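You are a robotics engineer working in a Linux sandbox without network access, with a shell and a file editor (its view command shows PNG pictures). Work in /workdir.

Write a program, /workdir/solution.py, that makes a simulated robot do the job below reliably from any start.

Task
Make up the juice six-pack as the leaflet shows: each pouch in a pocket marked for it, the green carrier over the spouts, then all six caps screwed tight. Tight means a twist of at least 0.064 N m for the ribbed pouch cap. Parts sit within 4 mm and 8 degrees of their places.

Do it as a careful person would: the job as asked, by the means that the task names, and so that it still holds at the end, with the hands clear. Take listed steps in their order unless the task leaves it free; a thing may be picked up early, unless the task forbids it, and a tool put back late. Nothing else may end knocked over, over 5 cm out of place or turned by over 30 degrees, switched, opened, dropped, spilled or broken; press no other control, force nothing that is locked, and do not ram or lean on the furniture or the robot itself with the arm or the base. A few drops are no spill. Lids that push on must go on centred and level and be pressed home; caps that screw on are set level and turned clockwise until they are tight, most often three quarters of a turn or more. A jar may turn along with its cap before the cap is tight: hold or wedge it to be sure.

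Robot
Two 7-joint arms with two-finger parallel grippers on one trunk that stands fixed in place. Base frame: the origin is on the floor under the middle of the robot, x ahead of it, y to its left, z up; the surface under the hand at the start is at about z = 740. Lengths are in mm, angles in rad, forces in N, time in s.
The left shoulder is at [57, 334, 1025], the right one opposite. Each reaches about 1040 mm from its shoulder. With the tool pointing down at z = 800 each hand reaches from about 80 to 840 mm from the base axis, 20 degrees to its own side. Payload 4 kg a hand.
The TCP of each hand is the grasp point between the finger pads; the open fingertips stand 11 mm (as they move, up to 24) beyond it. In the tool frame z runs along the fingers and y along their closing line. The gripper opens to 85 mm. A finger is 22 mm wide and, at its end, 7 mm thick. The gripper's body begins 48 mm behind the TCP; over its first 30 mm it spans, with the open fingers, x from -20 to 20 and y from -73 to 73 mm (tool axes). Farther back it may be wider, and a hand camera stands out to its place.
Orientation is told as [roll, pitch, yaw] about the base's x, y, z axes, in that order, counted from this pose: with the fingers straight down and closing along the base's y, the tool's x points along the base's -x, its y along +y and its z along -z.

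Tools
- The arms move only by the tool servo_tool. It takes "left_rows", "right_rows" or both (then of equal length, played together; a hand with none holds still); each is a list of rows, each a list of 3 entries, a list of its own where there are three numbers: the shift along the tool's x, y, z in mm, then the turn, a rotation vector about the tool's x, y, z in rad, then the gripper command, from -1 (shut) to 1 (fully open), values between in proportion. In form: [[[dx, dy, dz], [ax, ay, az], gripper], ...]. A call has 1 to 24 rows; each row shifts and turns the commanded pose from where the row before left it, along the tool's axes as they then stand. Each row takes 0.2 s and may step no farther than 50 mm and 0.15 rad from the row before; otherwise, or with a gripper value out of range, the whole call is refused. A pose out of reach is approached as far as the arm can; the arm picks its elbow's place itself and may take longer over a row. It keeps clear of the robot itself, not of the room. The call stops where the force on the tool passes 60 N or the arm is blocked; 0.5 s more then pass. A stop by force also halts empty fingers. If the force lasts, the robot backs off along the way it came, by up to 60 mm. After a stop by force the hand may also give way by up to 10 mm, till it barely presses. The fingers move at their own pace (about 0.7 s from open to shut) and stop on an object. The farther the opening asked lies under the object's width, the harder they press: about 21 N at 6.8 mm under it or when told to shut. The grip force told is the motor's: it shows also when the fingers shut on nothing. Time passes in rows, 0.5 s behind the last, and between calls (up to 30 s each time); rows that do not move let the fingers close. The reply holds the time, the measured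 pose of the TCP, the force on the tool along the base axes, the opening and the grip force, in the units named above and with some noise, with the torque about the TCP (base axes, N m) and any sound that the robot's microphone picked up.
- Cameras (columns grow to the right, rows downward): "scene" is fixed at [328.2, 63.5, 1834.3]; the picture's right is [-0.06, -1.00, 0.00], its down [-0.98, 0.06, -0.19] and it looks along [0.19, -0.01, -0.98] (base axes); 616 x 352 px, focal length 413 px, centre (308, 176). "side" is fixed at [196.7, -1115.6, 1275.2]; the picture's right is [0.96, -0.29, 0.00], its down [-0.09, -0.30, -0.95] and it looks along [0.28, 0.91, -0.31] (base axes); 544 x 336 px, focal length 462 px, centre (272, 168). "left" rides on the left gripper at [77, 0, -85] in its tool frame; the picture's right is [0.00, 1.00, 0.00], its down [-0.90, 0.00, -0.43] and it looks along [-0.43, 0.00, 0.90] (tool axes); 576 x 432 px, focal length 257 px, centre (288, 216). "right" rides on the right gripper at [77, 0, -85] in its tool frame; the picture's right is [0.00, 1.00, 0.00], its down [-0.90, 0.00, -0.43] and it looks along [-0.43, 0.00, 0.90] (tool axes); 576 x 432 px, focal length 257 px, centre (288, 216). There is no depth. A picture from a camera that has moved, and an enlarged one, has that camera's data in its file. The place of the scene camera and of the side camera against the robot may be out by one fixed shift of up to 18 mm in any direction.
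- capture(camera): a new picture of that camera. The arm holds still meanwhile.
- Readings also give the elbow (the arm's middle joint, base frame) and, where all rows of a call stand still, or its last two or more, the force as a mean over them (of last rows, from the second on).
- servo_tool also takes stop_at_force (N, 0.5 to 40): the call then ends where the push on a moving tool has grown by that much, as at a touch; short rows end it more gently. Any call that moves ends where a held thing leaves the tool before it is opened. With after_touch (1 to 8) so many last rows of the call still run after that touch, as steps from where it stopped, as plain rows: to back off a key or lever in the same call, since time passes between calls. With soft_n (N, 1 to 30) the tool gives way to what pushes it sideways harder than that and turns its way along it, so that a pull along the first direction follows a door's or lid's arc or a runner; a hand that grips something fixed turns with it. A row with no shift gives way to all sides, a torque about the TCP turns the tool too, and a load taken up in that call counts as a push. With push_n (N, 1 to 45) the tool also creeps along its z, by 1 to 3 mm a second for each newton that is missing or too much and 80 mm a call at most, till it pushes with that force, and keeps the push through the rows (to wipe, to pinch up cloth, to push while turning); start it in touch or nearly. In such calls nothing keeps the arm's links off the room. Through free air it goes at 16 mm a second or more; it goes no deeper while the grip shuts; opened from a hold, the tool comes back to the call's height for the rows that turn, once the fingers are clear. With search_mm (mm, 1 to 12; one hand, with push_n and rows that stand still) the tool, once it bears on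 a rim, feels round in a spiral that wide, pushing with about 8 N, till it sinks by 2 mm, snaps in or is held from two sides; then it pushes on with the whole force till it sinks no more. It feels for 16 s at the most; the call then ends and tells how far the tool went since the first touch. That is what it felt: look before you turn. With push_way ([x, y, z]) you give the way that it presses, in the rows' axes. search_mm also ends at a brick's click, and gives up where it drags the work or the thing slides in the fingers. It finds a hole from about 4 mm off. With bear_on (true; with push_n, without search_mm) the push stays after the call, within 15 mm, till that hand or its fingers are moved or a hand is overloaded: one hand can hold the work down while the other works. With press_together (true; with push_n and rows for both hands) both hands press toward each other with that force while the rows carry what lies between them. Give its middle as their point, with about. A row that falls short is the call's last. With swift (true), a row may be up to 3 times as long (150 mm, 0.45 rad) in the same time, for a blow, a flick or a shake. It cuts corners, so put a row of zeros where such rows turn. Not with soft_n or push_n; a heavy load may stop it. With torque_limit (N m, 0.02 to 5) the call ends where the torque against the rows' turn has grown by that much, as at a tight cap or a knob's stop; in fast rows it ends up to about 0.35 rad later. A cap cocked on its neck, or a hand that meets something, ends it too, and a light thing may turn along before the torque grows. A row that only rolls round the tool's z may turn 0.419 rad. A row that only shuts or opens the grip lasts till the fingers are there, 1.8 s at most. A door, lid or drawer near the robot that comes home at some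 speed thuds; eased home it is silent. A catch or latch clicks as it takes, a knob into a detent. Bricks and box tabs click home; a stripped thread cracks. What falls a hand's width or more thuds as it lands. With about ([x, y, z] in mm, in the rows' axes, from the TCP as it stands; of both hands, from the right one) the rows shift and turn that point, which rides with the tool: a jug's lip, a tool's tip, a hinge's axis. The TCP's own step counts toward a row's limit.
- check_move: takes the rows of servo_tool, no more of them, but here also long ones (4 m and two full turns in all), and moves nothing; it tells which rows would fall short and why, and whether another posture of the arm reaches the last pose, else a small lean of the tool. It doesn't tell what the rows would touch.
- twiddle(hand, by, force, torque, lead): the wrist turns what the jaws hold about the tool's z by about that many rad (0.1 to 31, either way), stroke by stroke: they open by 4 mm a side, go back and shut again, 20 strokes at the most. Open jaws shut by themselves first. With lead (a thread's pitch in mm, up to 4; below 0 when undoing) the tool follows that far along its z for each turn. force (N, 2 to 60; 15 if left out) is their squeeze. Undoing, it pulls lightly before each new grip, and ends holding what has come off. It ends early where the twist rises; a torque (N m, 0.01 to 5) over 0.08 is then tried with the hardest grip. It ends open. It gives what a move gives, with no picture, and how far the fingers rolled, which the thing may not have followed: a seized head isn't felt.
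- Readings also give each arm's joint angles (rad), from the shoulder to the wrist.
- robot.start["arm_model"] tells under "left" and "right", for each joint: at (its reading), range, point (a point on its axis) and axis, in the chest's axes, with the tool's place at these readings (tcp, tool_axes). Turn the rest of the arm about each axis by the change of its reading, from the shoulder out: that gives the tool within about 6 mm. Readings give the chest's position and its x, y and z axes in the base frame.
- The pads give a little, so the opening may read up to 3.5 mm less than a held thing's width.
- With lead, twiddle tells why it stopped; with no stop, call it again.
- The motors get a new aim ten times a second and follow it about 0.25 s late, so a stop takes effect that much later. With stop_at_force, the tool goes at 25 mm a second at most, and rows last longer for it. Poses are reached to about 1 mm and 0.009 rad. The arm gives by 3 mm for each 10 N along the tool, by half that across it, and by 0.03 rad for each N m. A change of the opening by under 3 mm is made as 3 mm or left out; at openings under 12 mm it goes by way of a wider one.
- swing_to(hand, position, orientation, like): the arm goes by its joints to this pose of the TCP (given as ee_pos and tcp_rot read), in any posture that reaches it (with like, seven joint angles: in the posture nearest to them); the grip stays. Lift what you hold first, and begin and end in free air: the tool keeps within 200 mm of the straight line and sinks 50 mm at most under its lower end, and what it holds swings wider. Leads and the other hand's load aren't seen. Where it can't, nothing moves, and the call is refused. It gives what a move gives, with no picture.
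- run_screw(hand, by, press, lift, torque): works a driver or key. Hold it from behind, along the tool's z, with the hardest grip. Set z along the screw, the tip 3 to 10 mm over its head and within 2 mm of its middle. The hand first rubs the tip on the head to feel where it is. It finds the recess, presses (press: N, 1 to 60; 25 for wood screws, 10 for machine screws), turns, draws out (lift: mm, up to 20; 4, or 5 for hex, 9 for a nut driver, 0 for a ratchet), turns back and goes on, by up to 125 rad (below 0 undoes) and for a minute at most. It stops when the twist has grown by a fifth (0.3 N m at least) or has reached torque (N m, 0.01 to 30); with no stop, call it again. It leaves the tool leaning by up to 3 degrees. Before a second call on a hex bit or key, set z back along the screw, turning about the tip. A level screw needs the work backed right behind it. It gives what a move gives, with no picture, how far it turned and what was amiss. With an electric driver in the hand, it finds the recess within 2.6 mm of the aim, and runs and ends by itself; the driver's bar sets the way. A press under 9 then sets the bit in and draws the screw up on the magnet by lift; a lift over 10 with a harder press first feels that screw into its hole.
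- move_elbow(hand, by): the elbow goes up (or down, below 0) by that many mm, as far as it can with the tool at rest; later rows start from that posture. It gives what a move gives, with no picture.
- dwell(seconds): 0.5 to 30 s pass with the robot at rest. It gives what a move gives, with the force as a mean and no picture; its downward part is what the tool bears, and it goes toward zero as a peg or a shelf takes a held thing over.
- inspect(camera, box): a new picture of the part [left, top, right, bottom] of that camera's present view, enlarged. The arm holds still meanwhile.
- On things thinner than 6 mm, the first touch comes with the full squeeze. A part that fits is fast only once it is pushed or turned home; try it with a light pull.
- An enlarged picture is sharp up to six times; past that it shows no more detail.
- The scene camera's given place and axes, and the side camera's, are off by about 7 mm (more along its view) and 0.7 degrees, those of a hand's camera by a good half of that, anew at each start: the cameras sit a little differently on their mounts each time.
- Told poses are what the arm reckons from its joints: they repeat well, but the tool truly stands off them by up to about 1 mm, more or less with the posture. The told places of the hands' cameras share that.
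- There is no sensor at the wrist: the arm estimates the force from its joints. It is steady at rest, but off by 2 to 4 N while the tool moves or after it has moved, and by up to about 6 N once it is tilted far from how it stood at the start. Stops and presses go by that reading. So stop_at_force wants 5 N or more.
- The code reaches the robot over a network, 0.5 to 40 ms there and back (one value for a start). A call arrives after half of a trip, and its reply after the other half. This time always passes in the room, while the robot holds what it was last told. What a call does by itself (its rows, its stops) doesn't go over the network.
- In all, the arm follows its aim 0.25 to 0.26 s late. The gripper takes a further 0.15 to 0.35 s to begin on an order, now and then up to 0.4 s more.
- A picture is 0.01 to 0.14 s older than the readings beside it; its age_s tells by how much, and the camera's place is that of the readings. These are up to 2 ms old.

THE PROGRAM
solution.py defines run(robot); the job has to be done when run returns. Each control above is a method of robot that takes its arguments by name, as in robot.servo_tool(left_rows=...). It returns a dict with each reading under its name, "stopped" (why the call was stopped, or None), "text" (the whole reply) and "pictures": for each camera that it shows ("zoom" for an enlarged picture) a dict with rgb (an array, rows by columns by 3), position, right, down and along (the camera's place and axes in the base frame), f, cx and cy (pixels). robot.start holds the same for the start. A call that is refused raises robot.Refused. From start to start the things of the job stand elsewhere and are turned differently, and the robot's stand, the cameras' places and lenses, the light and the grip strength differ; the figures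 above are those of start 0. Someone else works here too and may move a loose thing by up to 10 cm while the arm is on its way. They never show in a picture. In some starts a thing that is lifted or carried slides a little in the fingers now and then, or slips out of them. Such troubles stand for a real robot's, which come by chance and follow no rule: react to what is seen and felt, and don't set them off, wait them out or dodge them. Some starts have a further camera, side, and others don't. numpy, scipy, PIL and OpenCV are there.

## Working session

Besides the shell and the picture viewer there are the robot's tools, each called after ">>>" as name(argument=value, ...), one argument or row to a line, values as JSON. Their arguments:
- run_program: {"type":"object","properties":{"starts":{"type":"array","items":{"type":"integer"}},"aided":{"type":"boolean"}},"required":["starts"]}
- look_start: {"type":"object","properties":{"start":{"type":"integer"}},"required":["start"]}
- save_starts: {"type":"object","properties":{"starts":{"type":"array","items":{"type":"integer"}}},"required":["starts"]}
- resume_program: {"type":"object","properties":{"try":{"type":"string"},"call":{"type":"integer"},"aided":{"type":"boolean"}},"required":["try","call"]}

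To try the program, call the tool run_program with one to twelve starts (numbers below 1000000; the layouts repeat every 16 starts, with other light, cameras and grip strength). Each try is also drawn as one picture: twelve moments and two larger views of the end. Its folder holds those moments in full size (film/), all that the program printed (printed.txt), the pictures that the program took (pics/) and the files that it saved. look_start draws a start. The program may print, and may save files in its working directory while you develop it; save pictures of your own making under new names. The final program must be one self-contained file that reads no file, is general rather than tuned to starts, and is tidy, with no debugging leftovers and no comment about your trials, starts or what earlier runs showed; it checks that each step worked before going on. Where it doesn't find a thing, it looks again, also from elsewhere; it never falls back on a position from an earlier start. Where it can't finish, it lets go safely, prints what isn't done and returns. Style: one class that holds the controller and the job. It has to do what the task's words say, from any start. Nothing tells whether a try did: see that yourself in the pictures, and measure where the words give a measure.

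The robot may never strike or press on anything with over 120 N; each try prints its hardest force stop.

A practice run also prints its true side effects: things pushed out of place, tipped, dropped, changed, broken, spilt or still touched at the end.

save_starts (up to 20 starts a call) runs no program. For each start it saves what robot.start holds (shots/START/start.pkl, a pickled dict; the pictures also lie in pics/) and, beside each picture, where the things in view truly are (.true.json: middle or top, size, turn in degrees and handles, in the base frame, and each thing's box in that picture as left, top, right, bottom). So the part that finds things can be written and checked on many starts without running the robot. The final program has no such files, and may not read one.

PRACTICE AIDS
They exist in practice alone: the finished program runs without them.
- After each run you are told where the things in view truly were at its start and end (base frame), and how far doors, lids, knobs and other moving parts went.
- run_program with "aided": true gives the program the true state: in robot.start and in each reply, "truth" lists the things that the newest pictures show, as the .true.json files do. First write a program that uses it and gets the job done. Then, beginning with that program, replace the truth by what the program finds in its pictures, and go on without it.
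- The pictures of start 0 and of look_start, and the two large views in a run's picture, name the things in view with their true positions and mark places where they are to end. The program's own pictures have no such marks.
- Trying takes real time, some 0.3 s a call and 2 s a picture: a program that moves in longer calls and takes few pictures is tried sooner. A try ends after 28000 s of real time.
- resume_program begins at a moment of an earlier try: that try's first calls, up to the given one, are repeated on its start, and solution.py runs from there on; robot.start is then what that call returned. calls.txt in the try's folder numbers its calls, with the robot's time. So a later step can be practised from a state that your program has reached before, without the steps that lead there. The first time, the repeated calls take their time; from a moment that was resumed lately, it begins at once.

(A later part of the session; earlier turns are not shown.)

```bash
cd /workdir && ls && wc -l src/* && cat src/a_head.py src/a_shapes.py
```

```text
cal0.py
cal1.py
ds.py
f0.py
lib0.py
mL.npy
mR.npy
pics
plan_test.py
runs
shots
sl.sh
solution.py
src
start0
t1.py
t2.py
t3.py
tr.py
ut.py
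v
vt.py
  121 src/a_head.py
   59 src/a_shapes.py
  233 src/b_ctrl.py
  119 src/c_see.py
  216 src/d_job.py
  106 src/dev_aided.py
  854 total
"""Make up the juice six-pack: pouches into the jig, the carrier over the spouts, six caps tight.

Lengths are in mm and poses are 4 x 4 matrices in the base frame. The frame of a thing has its
origin under the thing's middle and its z upward. A hand's pose is chosen by a heading (the side on
which its camera rides) and a lean about the closing line, which is what reaches the far pockets.
"""
from types import SimpleNamespace

import cv2
import numpy as np
from scipy import ndimage
from scipy.optimize import least_squares
from scipy.spatial.transform import Rotation

SIDES = {"left": 1, "right": -1}
FLAVOURS = ("kale", "carrot")

# The parts.
GRID = np.array([(x, y, 0.0) for x in (-53, 53) for y in (-58, 0, 58)])  # pockets and holes
GRID_IN_JIG = np.array([0.0, 9.0, 14.0])  # the middle of the pockets' floors
JIG_HEIGHT = 44.0
TRAY_FLOOR = 4.0
SEAM_HEIGHT, FLANGE_HEIGHT, POUCH_HEIGHT = 98.0, 106.0, 124.0
PLATE_THICKNESS = 3.0
CAP_RADIUS, CAP_HEIGHT = 14.0, 19.0
CAP_SET, CAP_HOME = 114.4, 109.9  # a cap's rim over the pouch's foot, set on and screwed home
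THREAD_LEAD, THREAD_TURN = 3.0, 3 * np.pi

# Solids for keeping clear: height of the middle, half sizes, rounding of the upright edges.
POUCH_SOLIDS = [(35, (31, 8, 35), 10), (84, (40, 5, 14), 4), (111, (0, 0, 13), 9)]
SOLIDS = {
    "jig": [(22, (106, 97, 22), 0)],
    "carrier": [(1.5, (78, 80, 1.5), 0), (23, (2.5, 55, 20), 0)],
    "fin": [(23, (2.5, 55, 20), 0)],
    "cap": [(9.5, (0, 0, 9.5), CAP_RADIUS)],
    "hand": [(200, (0, 0, 210), 90)],
    "kale": POUCH_SOLIDS,
    "carrot": POUCH_SOLIDS,
}

# Grips: the fingertips' height on the thing, the opening to come with, the openings that hold it,
# and the height of its foot over the table when it is carried.
POUCH_GRIP = SimpleNamespace(tips=FLANGE_HEIGHT + 2, opening=32, holds=(4.5, 13), carry=150)
GRIPS = {
    "kale": POUCH_GRIP,
    "carrot": POUCH_GRIP,
    "carrier": SimpleNamespace(tips=8, opening=32, holds=(2, 8), carry=160),
    "cap": SimpleNamespace(tips=3, opening=46, holds=(24, 31), carry=180),
}
PINCH = np.array([0.0, 0.0, 16.0])  # the point between the pads that lies on a held thing's axis
LEANS = np.radians(np.arange(0, 46, 5))
HEADINGS = np.radians(np.arange(-180, 180, 10))
STROKE = np.radians(80)
TRAVEL_HEIGHT = 195.0  # of the pinch over the table: clears the finished pack
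HOVER = 40.0
PARKING = {"left": (450, 340, 330), "right": (420, -560, 330)}  # the height is over the table
ELBOW_UP = [0.0, 0.4, 0.0, 1.3, 0.0, 1.4, 0.0]  # joint angles with the wrist unwound
TRIES = 5

# The hand camera in the tool frame; its axes are the picture's right, its down and the view.
CAMERA = np.array([[0, -0.9026, -0.4305, 76.9], [1, 0, 0, 0], [0, -0.4305, 0.9026, -84.7], [0, 0, 0, 1]])


def frame(position=(0, 0, 0), turn=(0, 0, 0)):
    """The pose with this position and rotation vector."""
    pose = np.eye(4)
    pose[:3, :3] = cv2.Rodrigues(np.array(turn, float))[0]
    pose[:3, 3] = position
    return pose


def standing(x, y, z, yaw=0.0):
    return frame((x, y, z), (0, 0, yaw))


def raised(pose, height):
    return frame((0, 0, height)) @ pose


def placed(pose, points):
    return np.asarray(points, float) @ pose[:3, :3].T + pose[:3, 3]


def turn_of(pose):
    return Rotation.from_matrix(pose[:3, :3]).as_rotvec()


def yaw_of(pose):
    return np.arctan2(pose[1, 0], pose[0, 0])


def apart(a, b):
    """The level distance between two poses."""
    return np.hypot(*(a[:2, 3] - b[:2, 3]))


def wrapped(angle):
    return (angle + np.pi) % (2 * np.pi) - np.pi


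def leaning(heading, lean):
    """The tool's axes, pointing down but for the lean, with the pinch at the origin."""
    return frame(turn=(0, 0, heading)) @ frame(turn=(0, -lean, 0)) @ frame(turn=(np.pi, 0, 0)) @ frame(-PINCH)


def grasp(kind, heading, lean):
    """The tool's pose in the frame of a thing that it holds."""
    height = GRIPS[kind].tips + 8 * np.cos(lean) + 11 * np.sin(lean)
    return raised(leaning(heading, lean), height)


def hand_balls(opening):
    """Balls (x, y, z, radius in the tool frame) that cover fingers, wrist and camera."""
    half = opening / 2
    balls = [(x, half + 3.5, z, 4) for x in (-7, 0, 7) for z in (19, 11, 3, -5, -12)]
    balls += [(x, half + 8, z, 7) for x in (-5, 5) for z in (-6, -16, -26)]
    balls += [(0, half + 18, -38, 14), (0, 48 + half / 4, -58, 14), (0, 25, -62, 22), (0, 42, -82, 18)]
    balls += [(0, 8, -100, 40), (55, 20, -175, 35)]
    balls += [(x, -y, z, r) for x, y, z, r in balls]
    balls += [(0, 0, z, 48) for z in (-145, -190, -235, -280, -315)]
    return np.array(balls + [(83, 0, -98, 24), (55, 0, -110, 15)], float)


# Shapes are arrays of edge points. A row holds the point, the edge's direction (the material lies on
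# its left), the colour step into the material (zeros: any) and when it shows: always (0), or only
# while the wall at the edge faces the camera (1) or faces away from it (-1).
BRIGHT, DARK, GREEN, ANY = np.array([[0.58, 0.58, 0.58], [-0.58, -0.58, -0.58], [-0.8, 0.6, 0], [0, 0, 0]])


def edges(points, directions, step, shows):
    return np.column_stack([points, directions, np.tile([*step, shows], (len(points), 1))])


def path(corners, step=ANY, shows=0, spacing=5):
    parts = []
    for a, b in zip(np.array(corners[:-1], float), np.array(corners[1:], float)):
        length = np.linalg.norm(b - a)
        shares = np.linspace(0, 1, max(round(length / spacing), 1) + 2)[1:-1, None]
        parts.append(edges(a + shares * (b - a), np.tile((b - a) / length, (len(shares), 1)), step, shows))
    return np.vstack(parts)


def oblong(middle, half_x, half_y, step=ANY, shows=0):
    corners = [(half_x, half_y, 0), (-half_x, half_y, 0), (-half_x, -half_y, 0), (half_x, -half_y, 0)]
    return path(np.add(corners + corners[:1], middle), step, shows)


def circle(middle, radius, step=ANY, shows=0, count=32):
    """A disc's rim or, with a radius below zero, a hole's."""
    angles = (np.arange(count) + 0.5) * 2 * np.pi / count
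    out = np.column_stack([np.cos(angles), np.sin(angles), 0 * angles])
    return edges(middle + abs(radius) * out, np.sign(radius) * np.cross((0, 0, 1), out), step, shows)


def plate(height, shows):
    holes = [circle(hole + (0, 0, height), -7.25, GREEN, shows, 16) for hole in GRID]
    return np.vstack(holes + [oblong((0, 0, height), 78, 80, GREEN, shows)])


LABELS = np.array([(x, -86, JIG_HEIGHT) for x in (-53, 53)], float)
POCKET = [(44, 0, 0), (30, -13, 0), (12, -21, 0), (-12, -21, 0), (-30, -13, 0), (-44, 0, 0)]
JIG_SHAPE = np.vstack([oblong((0, 0, JIG_HEIGHT), 106, 97, BRIGHT)])
POCKETS_SHAPE = np.vstack([path(np.multiply(POCKET, side) + pocket + (0, 9, JIG_HEIGHT), BRIGHT)
                           for pocket in GRID for side in (1, -1)])
CARRIER_SHAPE = np.vstack([plate(PLATE_THICKNESS, -1), plate(0, 1)])
CAP_SHAPE = np.vstack([circle((0, 0, CAP_HEIGHT), CAP_RADIUS, BRIGHT), circle((0, 0, 0), CAP_RADIUS, ANY, 1)])
FLANGE_SHAPE = circle((0, 0, FLANGE_HEIGHT), 10.5)
SPOUT_SHAPE = np.vstack([circle((0, 0, POUCH_HEIGHT), -3.5, BRIGHT, 0, 20), circle((0, 0, POUCH_HEIGHT), 4.8, BRIGHT, -1, 20)])
FINGER = [(11, 49.5, -4), (11, 49.5, 11), (11, 42.5, 11), (-11, 42.5, 11), (-11, 42.5, -20)]
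FINGERS_SHAPE = np.vstack([path(FINGER, DARK, spacing=2), path(np.multiply(FINGER, (1, -1, 1))[::-1], DARK, spacing=2)])


def hand_hulls(opening):
    """Sets of points in the tool frame whose hulls cover the fingers and the gripper's body."""
    half = opening / 2
    tip = np.sqrt(57.2 ** 2 - (half - 4.9) ** 2) - 32
    pad = [(x, y, z) for x in (-11, 11) for y, z in ((half, tip), (half + 7, tip), (half, tip - 38), (half + 16, tip - 38))]
    links = [(x, y, z) for x in (-17, 17) for y, z in ((half + 2, tip - 38), (half + 26, tip - 44), (7, -72), (70, -72))]
    body = [(x, y, -56) for x in (-20, 20) for y in (0, 38)] + [(20, 0, -75), (20, 38, -75)]
    return [np.multiply(hull, (1, side, 1)) for hull in (pad, links, body) for side in (1, -1)]
```

```bash
cd /workdir && cat src/b_ctrl.py
```

```text
class SixPack:
    """The controller of both arms and the job that they do."""

    def __init__(self, robot):
        self.robot = robot
        self.now = robot.start
        self.aim = {hand: self.tool(hand) for hand in SIDES}
        self.opening = {hand: 85.0 for hand in SIDES}
        self.held = {hand: None for hand in SIDES}
        self.grip = {hand: None for hand in SIDES}
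        self.mount = {hand: np.eye(4) for hand in SIDES}
        self.shoulder = {}
        for hand in SIDES:
            model = robot.start["arm_model"][hand]
            shoulder, elbow, wrist = np.array(model["point"])[[1, 3, 5]]
            self.shoulder[hand] = robot.start["chest position"] + shoulder @ robot.start["chest axes"]
            self.arm_length = np.linalg.norm(elbow - shoulder) + np.linalg.norm(wrist - elbow)
            self.hand_length = np.linalg.norm(model["tcp"] - wrist)
        self.at_work = None
        self.table = 740.0
        self.things = []
        self.jig = self.carrier = self.columns = self.back = None
        self.wall = 480.0

    # ------------------------------------------------------------------ moving

    def tool(self, hand):
        """The measured pose of a hand."""
        pose = frame(self.now[hand + "_ee_pos"])
        pose[:3, :3] = Rotation.from_euler("xyz", self.now[hand + "_tcp_rot"]).as_matrix() @ np.diag([-1, 1, -1])
        return pose

    @staticmethod
    def heading(hand, pose):
        """A pose's heading, counted within the turn that this hand's wrist can make."""
        middle = -0.7 * SIDES[hand]
        return middle + wrapped(np.arctan2(pose[..., 0, 1], -pose[..., 1, 1]) - middle)

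    def legs(self, hand, start, goal, step):
        """The way from pose to pose, as lists of poses that each start and end gently."""
        headings = [self.heading(hand, pose) for pose in (start, goal)]
        points = [placed(pose, PINCH) for pose in (start, goal)]
        first, last = [frame(turn=(0, 0, -h)) @ frame(turn=turn_of(p)) for h, p in zip(headings, (start, goal))]
        lean = turn_of(first.T @ last)
        turn = abs(headings[1] - headings[0]) + np.linalg.norm(lean)
        rows = 1.5 * max(np.linalg.norm(points[1] - points[0]) / step, turn / 0.14, 0.01)
        count = int(np.ceil(rows / 22))
        eased = np.linspace(0, 1, int(np.ceil(rows / count)) + 1)[1:]
        eased = eased * eased * (3 - 2 * eased)
        return [[standing(*(points[0] + s * (points[1] - points[0])), headings[0] + s * (headings[1] - headings[0]))
                 @ first @ frame(turn=s * lean) @ frame(-PINCH) for s in (leg + eased) / count]
                for leg in range(count)]

    def play(self, hand, steps, **options):
        """Send (pose, opening) steps as the rows of one call. True if they all ran."""
        rows, before = [], self.aim[hand]
        for pose, opening in steps:
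            change = np.linalg.inv(before) @ pose
            rows.append([change[:3, 3].tolist(), turn_of(change).tolist(), min(opening / 42.5 - 1, 1.0)])
            before = pose
        self.now = self.robot.servo_tool(**{hand + "_rows": rows}, **options)
        self.opening[hand] = steps[-1][1]
        miss = np.linalg.inv(before) @ self.tool(hand)
        if self.now["stopped"] or np.linalg.norm(miss[:3, 3]) > 5 or np.linalg.norm(turn_of(miss)) > 0.05:
            self.aim[hand] = self.tool(hand)
            return False
        self.aim[hand] = before @ frame(0.2 * miss[:3, 3], 0.2 * turn_of(miss))
        return True

    def move(self, hand, *goals, step=40, **options):
        """Go through these poses in straight lines. True if the hand got there."""
        calls, start = [[]], self.aim[hand]
        for goal in goals:
            for leg in self.legs(hand, start, goal, step):
                if len(calls[-1]) + len(leg) > 24:
                    calls.append([])
                calls[-1] += [(pose, self.opening[hand]) for pose in leg]
            start = goal
        return all(self.play(hand, steps, **options) for steps in calls)

    def travel(self, hand, goal):
        """Go up to a safe height over the table, across, and down to the goal."""
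        self.take_turn(hand)
        height = self.table + TRAVEL_HEIGHT
        if self.held[hand]:
            height = self.table + GRIPS[self.held[hand].kind].carry + placed(self.grip[hand], PINCH)[2]
        ends = [(pose, height - placed(pose, PINCH)[2]) for pose in (self.aim[hand], goal)]
        self.tuck_elbow(hand)
        arrived = self.move(hand, *[raised(pose, lift) for pose, lift in ends if lift > 1], goal)
        self.tuck_elbow(hand)
        return arrived

    def lower(self, hand, goal):
        """Feel the way down to the goal. Returns how far above it something stopped the hand."""
        short = np.inf
        while not self.move(hand, goal, step=6, stop_at_force=6):
            before, short = short, self.tool(hand)[2, 3] - goal[2, 3]
            if short > before - 1 or short < 0.5 or (self.held[hand] and not self.holding(hand)):
                return max(short, 0.0)
        return 0.0

    def jaws(self, hand, opening):
        self.play(hand, [(self.aim[hand], opening)])

    def holding(self, hand, kind=None):
        """Whether the jaws are shut on a thing of the right width."""
        least, most = GRIPS[kind or self.held[hand].kind].holds
        return self.opening[hand] == 0 and least < self.now[hand + "_opening"] < most

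    def take_turn(self, hand):
        """Give this hand the room over the job; the other one goes aside."""
        if self.at_work not in (None, hand):
            self.park(self.at_work)
        self.at_work = hand

    def parking(self, hand):
        return raised(frame(PARKING[hand]), self.table)

    def park(self, hand):
        """Swing a hand aside by the joints, which also unwinds its wrist and brings its elbow up."""
        lift = self.table + TRAVEL_HEIGHT + 50 - placed(self.aim[hand], PINCH)[2]
        if lift > 5:
            self.move(hand, raised(self.aim[hand], lift))
        goal = self.parking(hand) @ leaning(0, 0)
        try:
            self.now = self.robot.swing_to(hand=hand, position=goal[:3, 3].tolist(), orientation=[0, 0, np.pi], like=ELBOW_UP)
            self.aim[hand] = self.tool(hand)
        except self.robot.Refused:
            self.move(hand, goal)
        self.at_work = None

    def tuck_elbow(self, hand):
        if self.now[hand + "_elbow"][1] > self.wall - 95:
            self.now = self.robot.move_elbow(hand=hand, by=40)

    # ------------------------------------------------------------------ planning

    def room(self, poses, opening, things):
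        """The least gap between the hand at each of these poses and the things, the leaflets or the wall."""
        balls = hand_balls(opening)
        points = np.einsum("nij,bj->nbi", poses[:, :3, :3], balls[:, :3]) + poses[:, None, :3, 3]
        gap = self.wall - points[..., 1]
        for thing in things:
            local = (points - thing.pose[:3, 3]) @ thing.pose[:3, :3]
            for middle, half, rounding in SOLIDS[thing.kind]:
                out = np.maximum(np.abs(local - (0, 0, middle)) - half, 0)
                level = np.maximum(np.hypot(out[..., 0], out[..., 1]) - rounding, 0)
                gap = np.minimum(gap, np.hypot(level, out[..., 2]))
        if self.back is not None:
            for aside in (-0.7, 0, 0.7):
                foot = np.interp(points[..., 1] + aside * balls[:, 3], *self.back)
                gap = np.minimum(gap, foot + 0.3 * (points[..., 2] - self.table) - points[..., 0])
        return (gap - balls[:, 3]).min(axis=1)

    def strain(self, hand, poses, opening=None, things=()):
        """How unwelcome each pose is to the arm: stretched, twisted or close to things."""
        poses = np.array(poses).reshape(-1, 4, 4)
        wrist = poses[:, :3, 3] - self.hand_length * poses[:, :3, 2] - self.shoulder[hand]
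        slack = self.arm_length - np.linalg.norm(wrist, axis=1)
        twist = np.abs(self.heading(hand, poses) - np.arctan2(wrist[:, 1], wrist[:, 0]) + 0.35 * SIDES[hand])
        cost = (np.maximum(30 - slack, 0) / 12) ** 2 + (twist / 2) ** 2
        cost[(slack < 5) | (slack > 460) | (twist > 2.45)] = np.inf
        able = np.isfinite(cost)
        if opening is not None and able.any():
            idle = [SimpleNamespace(kind="hand", pose=self.parking(other)) for other in SIDES if other != hand]
            room = self.room(poses[able], opening, list(things) + idle)
            cost[able] += np.where(room > 0, (np.maximum(12 - room, 0) / 3) ** 2, np.inf)
        return cost

    def others(self, *left_out):
        return [thing for thing in self.things if not any(thing is other for other in left_out)]

    def strain_at(self, hand, thing, pose, grips, things):
        """The strain of these grips on a thing at this pose, and on the way up from there."""
        poses, opening = pose @ grips, GRIPS[thing.kind].opening
        lift = self.table + GRIPS[thing.kind].carry - pose[2, 3]
        return (self.strain(hand, poses, opening, things)
                + self.strain(hand, raised(poses, HOVER), opening, things) / 2
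                + self.strain(hand, raised(poses, lift)))

    def plan_carry(self, thing, goal):
        """The hand, grip and end pose for carrying a pouch or the carrier to this pose."""
        if thing.kind == "carrier":
            choices = [(frame((0, shift, 0)) @ grasp("carrier", heading, lean), lean + abs(shift) / 80)
                       for heading in (-np.pi / 2, np.pi / 2) for lean in LEANS for shift in (0, -20, 20)]
            rolls = np.radians([0, -2, 2, -4, 4])
        else:
            choices = [(grasp(thing.kind, heading, lean), lean) for heading in HEADINGS for lean in LEANS]
            rolls = [0]
        grips, awkward = map(np.array, zip(*choices))
        things, plans = self.others(thing), []
        for hand in SIDES:
            taking = self.strain_at(hand, thing, thing.pose, grips, things)
            for about in (0, np.pi):
                for roll in rolls:
                    turn = frame(turn=(0, 0, about)) @ frame((0, 0, 53 * abs(roll)), (0, roll, 0))
                    cost = taking + self.strain_at(hand, thing, goal @ turn, grips, things)
                    cost += 3 * awkward + 50 * abs(roll)
                    best = cost.argmin()
                    plans.append(SimpleNamespace(cost=cost[best], hand=hand, grip=grips[best], turn=turn))
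        return min(plans, key=lambda plan: plan.cost)

    def cap_grips(self, hand, cap, pose, things):
        """For each lean, the strain and heading of the best grip on a cap that stands at this pose."""
        grips = np.array([grasp("cap", heading, lean) for lean in LEANS for heading in HEADINGS])
        cost = self.strain_at(hand, cap, pose, grips, things).reshape(len(LEANS), -1)
        return cost.min(axis=1), HEADINGS[cost.argmin(axis=1)]

    def screw_grips(self, hand, pouch, stroke):
        """For each lean, the strain and middle heading of the best stroke at a cap on this pouch."""
        grips = np.array([grasp("cap", heading, lean) for lean in LEANS for heading in HEADINGS])
        poses = frame(placed(pouch.pose, (0, 0, CAP_SET))) @ grips
        things = [thing for thing in self.others(pouch) if thing.kind == "cap" and thing.seat is not pouch]
        fin = SimpleNamespace(kind="fin", pose=self.carrier.pose)
        cost = self.strain(hand, poses, 40, things + [fin]).reshape(len(LEANS), -1)
        each_way = int(round(stroke / 2 / (HEADINGS[1] - HEADINGS[0])))
        cost = ndimage.maximum_filter1d(cost, 2 * each_way + 1, axis=1, mode="wrap")
        cost += self.strain(hand, raised(poses, 50)).reshape(cost.shape) / 2 + 3 * LEANS[:, None]
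        return cost.min(axis=1), HEADINGS[cost.argmin(axis=1)]

    def plan_cap(self, cap, ends):
        """The hand, grip and turn for carrying a cap; ends gives a hand's grips where it is to go."""
        plans = []
        for hand in SIDES:
            taking, headings = self.cap_grips(hand, cap, cap.pose, self.others(cap))
            giving, end_headings = ends(hand)
            best = np.argmin(taking + giving + LEANS)
            cost = (taking + giving + LEANS)[best] + (hand != self.at_work)
            turn = frame(turn=(0, 0, end_headings[best] - headings[best]))
            plans.append(SimpleNamespace(cost=cost, hand=hand, grip=grasp("cap", headings[best], LEANS[best]), turn=turn))
        return min(plans, key=lambda plan: plan.cost)
```

```bash
cd /workdir && cat src/c_see.py src/d_job.py
```

```text
    # ------------------------------------------------------------------ seeing

    def look(self, hand):
        """A new picture from a hand's camera, with the pose at which it was taken."""
        picture = self.robot.capture(camera=hand)["pictures"][hand]
        told = frame(picture["position"])
        told[:3, :3] = Rotation.from_matrix(np.transpose([picture[key] for key in ("right", "down", "along")])).as_matrix()
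        lens = np.array([[picture["f"], 0, picture["cx"] - 0.5], [0, picture["f"], picture["cy"] - 0.5], [0, 0, 1]])
        rgb = cv2.GaussianBlur(np.asarray(picture["rgb"], np.float32), (0, 0), 0.7)
        view = SimpleNamespace(hand=hand, rgb=rgb, told=told, lens=lens, tool=self.tool(hand))
        view.clear = np.zeros(rgb.shape[:2], np.uint8)
        view.clear[3:-3, 3:-3] = 1
        for hull in hand_hulls(self.now[hand + "_opening"]):
            corners = self.pixels(view, placed(view.tool, hull))
            cv2.fillConvexPoly(view.clear, cv2.convexHull(corners.round().astype(np.int32)), 0)
        view.clear = cv2.erode(view.clear, np.ones((5, 5), np.uint8))
        return view

    def camera(self, view):
        return view.told @ self.mount[view.hand]

    def pixels(self, view, points, camera=None):
        rays = placed(np.linalg.inv(self.camera(view) if camera is None else camera), points) @ view.lens.T
        return rays[..., :2] / np.maximum(rays[..., 2:], 5)

    @staticmethod
    def sample(image, pixels):
        maps = np.float32(pixels).reshape(len(pixels), -1, 2)
        return cv2.remap(image, maps, None, cv2.INTER_LINEAR).reshape(pixels.shape[:-1] + image.shape[2:])

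    def colours(self, views, points):
        """The colours of those of these points that the views show."""
        spots = [(view, self.pixels(view, points)) for view in views]
        return np.vstack([self.sample(view.rgb, pixels)[self.sample(view.clear, pixels) > 0] for view, pixels in spots])

    def overhead(self, view, corner, size, scale):
        """The picture laid onto the level plane through corner (x along its rows), and where it is clear."""
        camera = np.linalg.inv(self.camera(view))
        warp = view.lens @ np.column_stack([scale * camera[:3, 0], scale * camera[:3, 1], placed(camera, corner)])
        image, clear = [cv2.warpPerspective(layer, warp, size, flags=cv2.INTER_LINEAR | cv2.WARP_INVERSE_MAP)
                        for layer in (view.rgb, view.clear)]
        depth = warp[2, 0] * np.arange(size[0]) + warp[2, 1] * np.arange(size[1])[:, None] + warp[2, 2]
        return image, (clear > 0) & (depth > 0)

    def match(self, views, shape, middle, half, scale, yaws=(0.0,), count=1):
        """Search round middle for the poses at which a level shape's edges run along those in the views."""
        margin = int(np.hypot(shape[:, 0], shape[:, 1]).max() / scale) + 2
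        size = tuple(2 * (int(side / scale) + margin) + 1 for side in half)
        corner = np.add(middle, (*(-scale * (np.array(size) // 2)), 0))
        field, seen = np.zeros(size[::-1], np.complex64), np.zeros(size[::-1], np.float32)
        for view in views:
            image, clear = self.overhead(view, corner + (0, 0, shape[0, 2]), size, scale)
            slope = cv2.Sobel(image, -1, 1, 0, scale=1 / 8) + 1j * cv2.Sobel(image, -1, 0, 1, scale=1 / 8)
            field += clear * (slope ** 2).sum(axis=2) / ((np.abs(slope) ** 2).sum(axis=2) + 12)
            seen += clear
        field = cv2.GaussianBlur(np.dstack([field.real, field.imag]) / np.maximum(seen, 1)[..., None], (0, 0), 0.6)
        scores = []
        for yaw in yaws:
            spots = (shape[:, :2] @ (1, 1j)) * np.exp(1j * yaw) / scale + margin * (1 + 1j)
            across = -((shape[:, 3:5] @ (1, 1j)) * np.exp(1j * yaw)) ** 2
            template = np.zeros((2 * margin + 1, 2 * margin + 1, 2), np.float32)
            np.add.at(template, (spots.imag.round().astype(int), spots.real.round().astype(int)), np.c_[across.real, across.imag])
            scores.append(cv2.matchTemplate(field, template, cv2.TM_CCORR) / len(shape))
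        score, turn = np.max(scores, axis=0), np.argmax(scores, axis=0)
        found = []
        for _ in range(count):
            row, column = map(int, np.unravel_index(score.argmax(), score.shape))
            position = corner + ((column + margin) * scale, (row + margin) * scale, 0)
            found.append((score[row, column], standing(*position, yaws[turn[row, column]])))
            cv2.circle(score, (column, row), margin, -1.0, -1)
        return found

    def nearest_edges(self, view, shape, pose, camera, reach):
        """For each edge point: its pixel, its normal there, the way to the picture's edge, and whether it shows."""
        points, along = placed(pose, shape[:, :3]), shape[:, 3:6] @ pose[:3, :3].T
        pixels = self.pixels(view, points, camera)
        tangent = self.pixels(view, points + 0.1 * along, camera) - pixels
        tangent /= np.linalg.norm(tangent, axis=1, keepdims=True) + 1e-9
        normal = tangent[:, ::-1] * (1, -1)
        facing = np.einsum("ni,ni->n", np.cross(along, pose[:3, 2]), camera[:3, 3] - points)
        shows = (facing * shape[:, 9] >= 0) & ((self.sample(view.clear, pixels) > 0) | (shape is FINGERS_SHAPE))
        ways = np.arange(-reach - 1, reach + 1.1, 0.5)
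        line = pixels[:, None] + ways[:, None] * normal[:, None]
        profile = sum(self.sample(view.rgb, line + aside * tangent[:, None]) for aside in (-1, 0, 1)) / 3
        slope = profile[:, 2:] - profile[:, :-2]
        signed = np.einsum("nwc,nc->nw", slope, shape[:, 6:9])
        strength = np.where(shape[:, 6:9].any(axis=1)[:, None], signed, np.linalg.norm(slope, axis=2))
        before, peak, after = strength[:, :-2], strength[:, 1:-1], strength[:, 2:]
        merit = peak * ((peak >= before) & (peak > after) & (peak > 2)) * np.exp(-(ways[2:-2] / reach) ** 2)
        best = np.arange(len(shape)), merit.argmax(axis=1)
        finer = 0.25 * (after - before)[best] / np.maximum((2 * peak - before - after)[best], 1e-6)
        return pixels, normal, np.where(merit[best] > 0, ways[2:-2][best[1]] + finer, np.inf), shows

    def fit(self, terms, spread, reaches):
        """Find the values, of about this spread, that bring shapes onto the edges in views.

        terms(values) lists (view, shape, pose, camera). Returns the values and the share of edge points met.
        """
        values, spread = np.zeros(len(spread)), np.maximum(spread, 1e-9)
        for reach in reaches:
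            pixels, normal, way, shows = map(np.concatenate, zip(*[self.nearest_edges(*term, reach) for term in terms(values)]))
            moved = [np.vstack([self.pixels(view, placed(pose, shape[:, :3]), camera)
                                for view, shape, pose, camera in terms(values + nudge)]) for nudge in np.diag(spread) / 100]
            use = shows & np.isfinite(way)
            slopes, step = 100 * ((moved - pixels) * normal).sum(axis=2).T[use], np.zeros(len(spread))
            for width in np.geomspace(reach, 0.2 * reach, 6):
                weighted = slopes.T / (1 + ((way[use] - slopes @ step) / width) ** 2) ** 2
                step = np.linalg.solve(weighted @ slopes + np.eye(len(spread)), weighted @ way[use] - values / spread)
            values = values + step * spread
        return values, (np.abs(way[use] - slopes @ step) < 1).sum() / max(shows.sum(), 12)

    def refine(self, views, shape, pose, shift, turn=(0, 0, 0), reaches=(4, 3, 2)):
        """A shape's pose fitted to the views, free by about this shift and turn, and the share of edges met."""
        def terms(values):
            return [(view, shape, pose @ frame(values[:3], values[3:]), self.camera(view)) for view in views]

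        values, share = self.fit(terms, (*shift, *turn), reaches)
        return pose @ frame(values[:3], values[3:]), share

    # ------------------------------------------------------------------ handling

    def loose(self, kind):
        return [thing for thing in self.things if thing.kind == kind and thing.seat is None]

    def seated(self, *kinds):
        return [thing for thing in self.things if thing.kind in kinds and thing.seat is not None]

    def take(self, thing, plan):
        """Pick a thing up as planned, going by a look from close by. True if it is in the hand."""
        hand = plan.hand
        if not np.isfinite(plan.cost):
            return False
        self.take_turn(hand)
        self.opening[hand] = GRIPS[thing.kind].opening
        if not self.travel(hand, raised(thing.pose @ plan.grip, HOVER)) or not self.locate(hand, thing):
            return False
        self.move(hand, raised(thing.pose @ plan.grip, HOVER))
        if self.lower(hand, thing.pose @ plan.grip) > 3 or not self.locate(hand, thing):
            return False
        if apart(self.tool(hand), thing.pose @ plan.grip) > 4:
            return False
        self.move(hand, thing.pose @ plan.grip)
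        self.jaws(hand, 0)
        if not self.holding(hand, thing.kind):
            return False
        self.held[hand], self.grip[hand] = thing, plan.grip
        self.origin = thing.pose
        return self.move(hand, raised(self.aim[hand], HOVER), step=15) and self.holding(hand)

    def release(self, hand):
        """Open the jaws where they are and draw them up."""
        thing, self.held[hand] = self.held[hand], None
        if thing:
            thing.pose = self.tool(hand) @ np.linalg.inv(self.grip[hand])
        if self.opening[hand] < 20:
            self.jaws(hand, GRIPS[thing.kind if thing else "cap"].opening)
        self.move(hand, raised(self.aim[hand], HOVER), step=15)

    def put(self, hand, goal, hover, slack):
        """Lower the held thing to the pose that goal() gives after a look. True if it is home there."""
        thing = self.held[hand]
        for _ in range(3):
            self.travel(hand, raised(goal() @ self.grip[hand], hover))
            if not self.holding(hand) or not self.sight(hand):
                return False
            self.move(hand, raised(goal() @ self.grip[hand], hover))
            short = self.lower(hand, raised(goal() @ self.grip[hand], -2))
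            if not self.holding(hand):
                return False
            if short < slack:
                self.release(hand)
                return True
            self.move(hand, raised(goal() @ self.grip[hand], hover))
        return False

    def let_go(self):
        """Set what a hand still holds back where it was taken, and open."""
        for hand in SIDES:
            if self.held[hand] and self.holding(hand):
                self.travel(hand, raised(self.origin @ self.grip[hand], HOVER))
                self.lower(hand, raised(self.origin @ self.grip[hand], -5))
            if self.held[hand] or self.opening[hand] == 0:
                self.release(hand)

    def persist(self, step, *arguments):
        """Do a step; where it fails, look the table over anew and try again."""
        for _ in range(TRIES):
            if step(*arguments):
                return True
            self.let_go()
            self.survey()
        return False

    # ------------------------------------------------------------------ the job

    def pocket(self, index):
        return self.jig.pose @ frame(GRID[index] + GRID_IN_JIG)

    def bring_caps_out(self):
        """Move the caps that the finished pack would bar the way to into the open."""
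        top = raised(self.jig.pose @ frame(GRID_IN_JIG), FLANGE_HEIGHT)
        pack = [SimpleNamespace(kind="carrier", pose=top)]
        pack += [SimpleNamespace(kind="kale", pose=self.pocket(index)) for index in range(len(GRID))]
        for cap in self.loose("cap"):
            if min(self.cap_grips(hand, cap, cap.pose, self.others(cap) + pack)[0][:7].min() for hand in SIDES) < 4:
                continue
            spot = self.free_spot()
            plan = self.plan_cap(cap, lambda hand: self.cap_grips(hand, cap, spot, self.others(cap)))
            if not (self.take(cap, plan) and self.put(plan.hand, lambda: spot @ plan.turn, 25, 8)):
                return False
            cap.pose = spot
        return True

    def fill(self, index):
        """Stand a pouch of the flavour that it is marked for in a pocket."""
        pouches = self.loose(self.columns[index // 3])
        if not pouches:
            return False
        pouch = max(pouches, key=lambda thing: thing.pose[0, 3])
        plan = self.plan_carry(pouch, self.pocket(index))
        if not (self.take(pouch, plan) and self.put(plan.hand, lambda: self.pocket(index) @ plan.turn, 45, 10)):
            return False
        pouch.seat, pouch.pose = index, self.pocket(index) @ plan.turn
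        self.locate(plan.hand, pouch)
        return True

    def carrier_seat(self):
        """The carrier's pose on the pouches' flanges, with its holes round the spouts as they stand."""
        pouches = sorted(self.seated(*FLAVOURS), key=lambda pouch: pouch.seat)
        spouts = np.array([pouch.pose[:3, 3] for pouch in pouches])
        middle = spouts.mean(axis=0)
        yaw = np.angle(((spouts - middle) @ (1, 1j, 0) * (GRID @ (1, -1j, 0))).sum())
        return raised(standing(*middle, yaw), FLANGE_HEIGHT)

    def fit_carrier(self):
        """Lay the carrier over the six spouts."""
        plan = self.plan_carry(self.carrier, self.carrier_seat())
        if not (self.take(self.carrier, plan) and self.put(plan.hand, lambda: self.carrier_seat() @ plan.turn, HOVER, 8)):
            return False
        self.carrier.seat, self.carrier.pose = self.jig, self.carrier_seat()
        self.locate(plan.hand, self.carrier)
        return True

    def set_cap(self, pouch):
        """Set a cap level on this pouch's spout."""
        def goal():
            return frame(placed(pouch.pose, (0, 0, CAP_SET)))

        ends = {hand: self.screw_grips(hand, pouch, 0) for hand in SIDES}
        plans = [(self.plan_cap(cap, ends.get), cap) for cap in self.loose("cap")]
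        if not plans:
            return False
        plan, cap = min(plans, key=lambda choice: choice[0].cost)
        self.target = pouch
        if not (self.take(cap, plan) and self.put(plan.hand, lambda: goal() @ plan.turn, HOVER, 6)):
            return False
        cap.seat, cap.pose = pouch, goal()
        return True

    def screw(self, pouch):
        """Turn the cap on this pouch clockwise, stroke by stroke, until it is tight."""
        cap = next(cap for cap in self.seated("cap") if cap.seat is pouch)
        choices = {hand: self.screw_grips(hand, pouch, STROKE) for hand in SIDES}
        hand = min(SIDES, key=lambda hand: choices[hand][0].min() + (hand != self.at_work))
        best = choices[hand][0].argmin()
        lean, first = LEANS[best], choices[hand][1][best] + STROKE / 2

        def at(angle, turned):
            sunk = THREAD_LEAD * min(turned, THREAD_TURN) / (2 * np.pi)
            return frame(placed(pouch.pose, (0, 0, CAP_SET - sunk))) @ grasp("cap", first - angle, lean)

        self.take_turn(hand)
        self.opening[hand] = 40
        above = raised(at(0, 0), HOVER)
        if apart(frame(placed(self.aim[hand], PINCH)), cap.pose) < 10:
            self.move(hand, above)
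        else:
            self.travel(hand, above)
        self.locate(hand, cap)
        self.lower(hand, at(0, 0))
        strokes = int(np.ceil(THREAD_TURN / STROKE))
        sweep = THREAD_TURN / strokes
        angles = np.linspace(0, sweep, 11)
        for stroke in range(strokes):
            self.jaws(hand, 0)
            if not self.holding(hand, "cap"):
                return False
            steps = [(at(angle, stroke * sweep + angle), 0) for angle in angles[1:]]
            steps += [(steps[-1][0], 0), (steps[-1][0], 40)]
            steps += [(at(angle, (stroke + 1) * sweep), 40) for angle in angles[-2::-1]]
            self.play(hand, steps)
        cost, headings = self.screw_grips(hand, pouch, STROKE / 4)
        best = np.argmin(cost + 10 * LEANS)
        lean, first = LEANS[best], headings[best] + STROKE / 8
        for _ in range(3):
            self.move(hand, at(0, THREAD_TURN))
            start = self.tool(hand)
            self.now = self.robot.twiddle(hand=hand, by=0.3, lead=THREAD_LEAD, torque=0.1 + 0.23 * lean)
            self.aim[hand], self.opening[hand] = self.tool(hand), 40
            if self.twiddled(hand, start, cap):
                break
        cap.pose = frame(placed(pouch.pose, (0, 0, CAP_HOME)))
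        self.release(hand)
        self.locate(hand, cap)
        return True

    def steps(self):
        """The leaflet's steps in their order, each as its description, method and arguments."""
        yield "the caps are not all within reach", self.bring_caps_out
        for flavour in FLAVOURS:
            pockets = [index for index in range(len(GRID)) if self.columns[index // 3] == flavour]
            for index in sorted(pockets, key=lambda index: -self.pocket(index)[0, 3]):
                yield f"a {flavour} pouch is not in its pocket", self.fill, index
        yield "the carrier is not over the spouts", self.fit_carrier
        for pouch in sorted(self.seated(*FLAVOURS), key=lambda pouch: -pouch.pose[0, 3]):
            yield "a cap is not on its spout", self.set_cap, pouch
            yield "a cap is not tight", self.screw, pouch

    def run(self):
        try:
            self.calibrate()
            for hand in SIDES:
                self.park(hand)
            self.survey()
            for failure, *step in self.steps():
                if not self.persist(*step):
                    print(f"Not done: {failure}, and the steps after that one were left.")
                    break
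            else:
                print("The six-pack is made up.")
        finally:
            self.let_go()
            if self.at_work:
                self.park(self.at_work)
```

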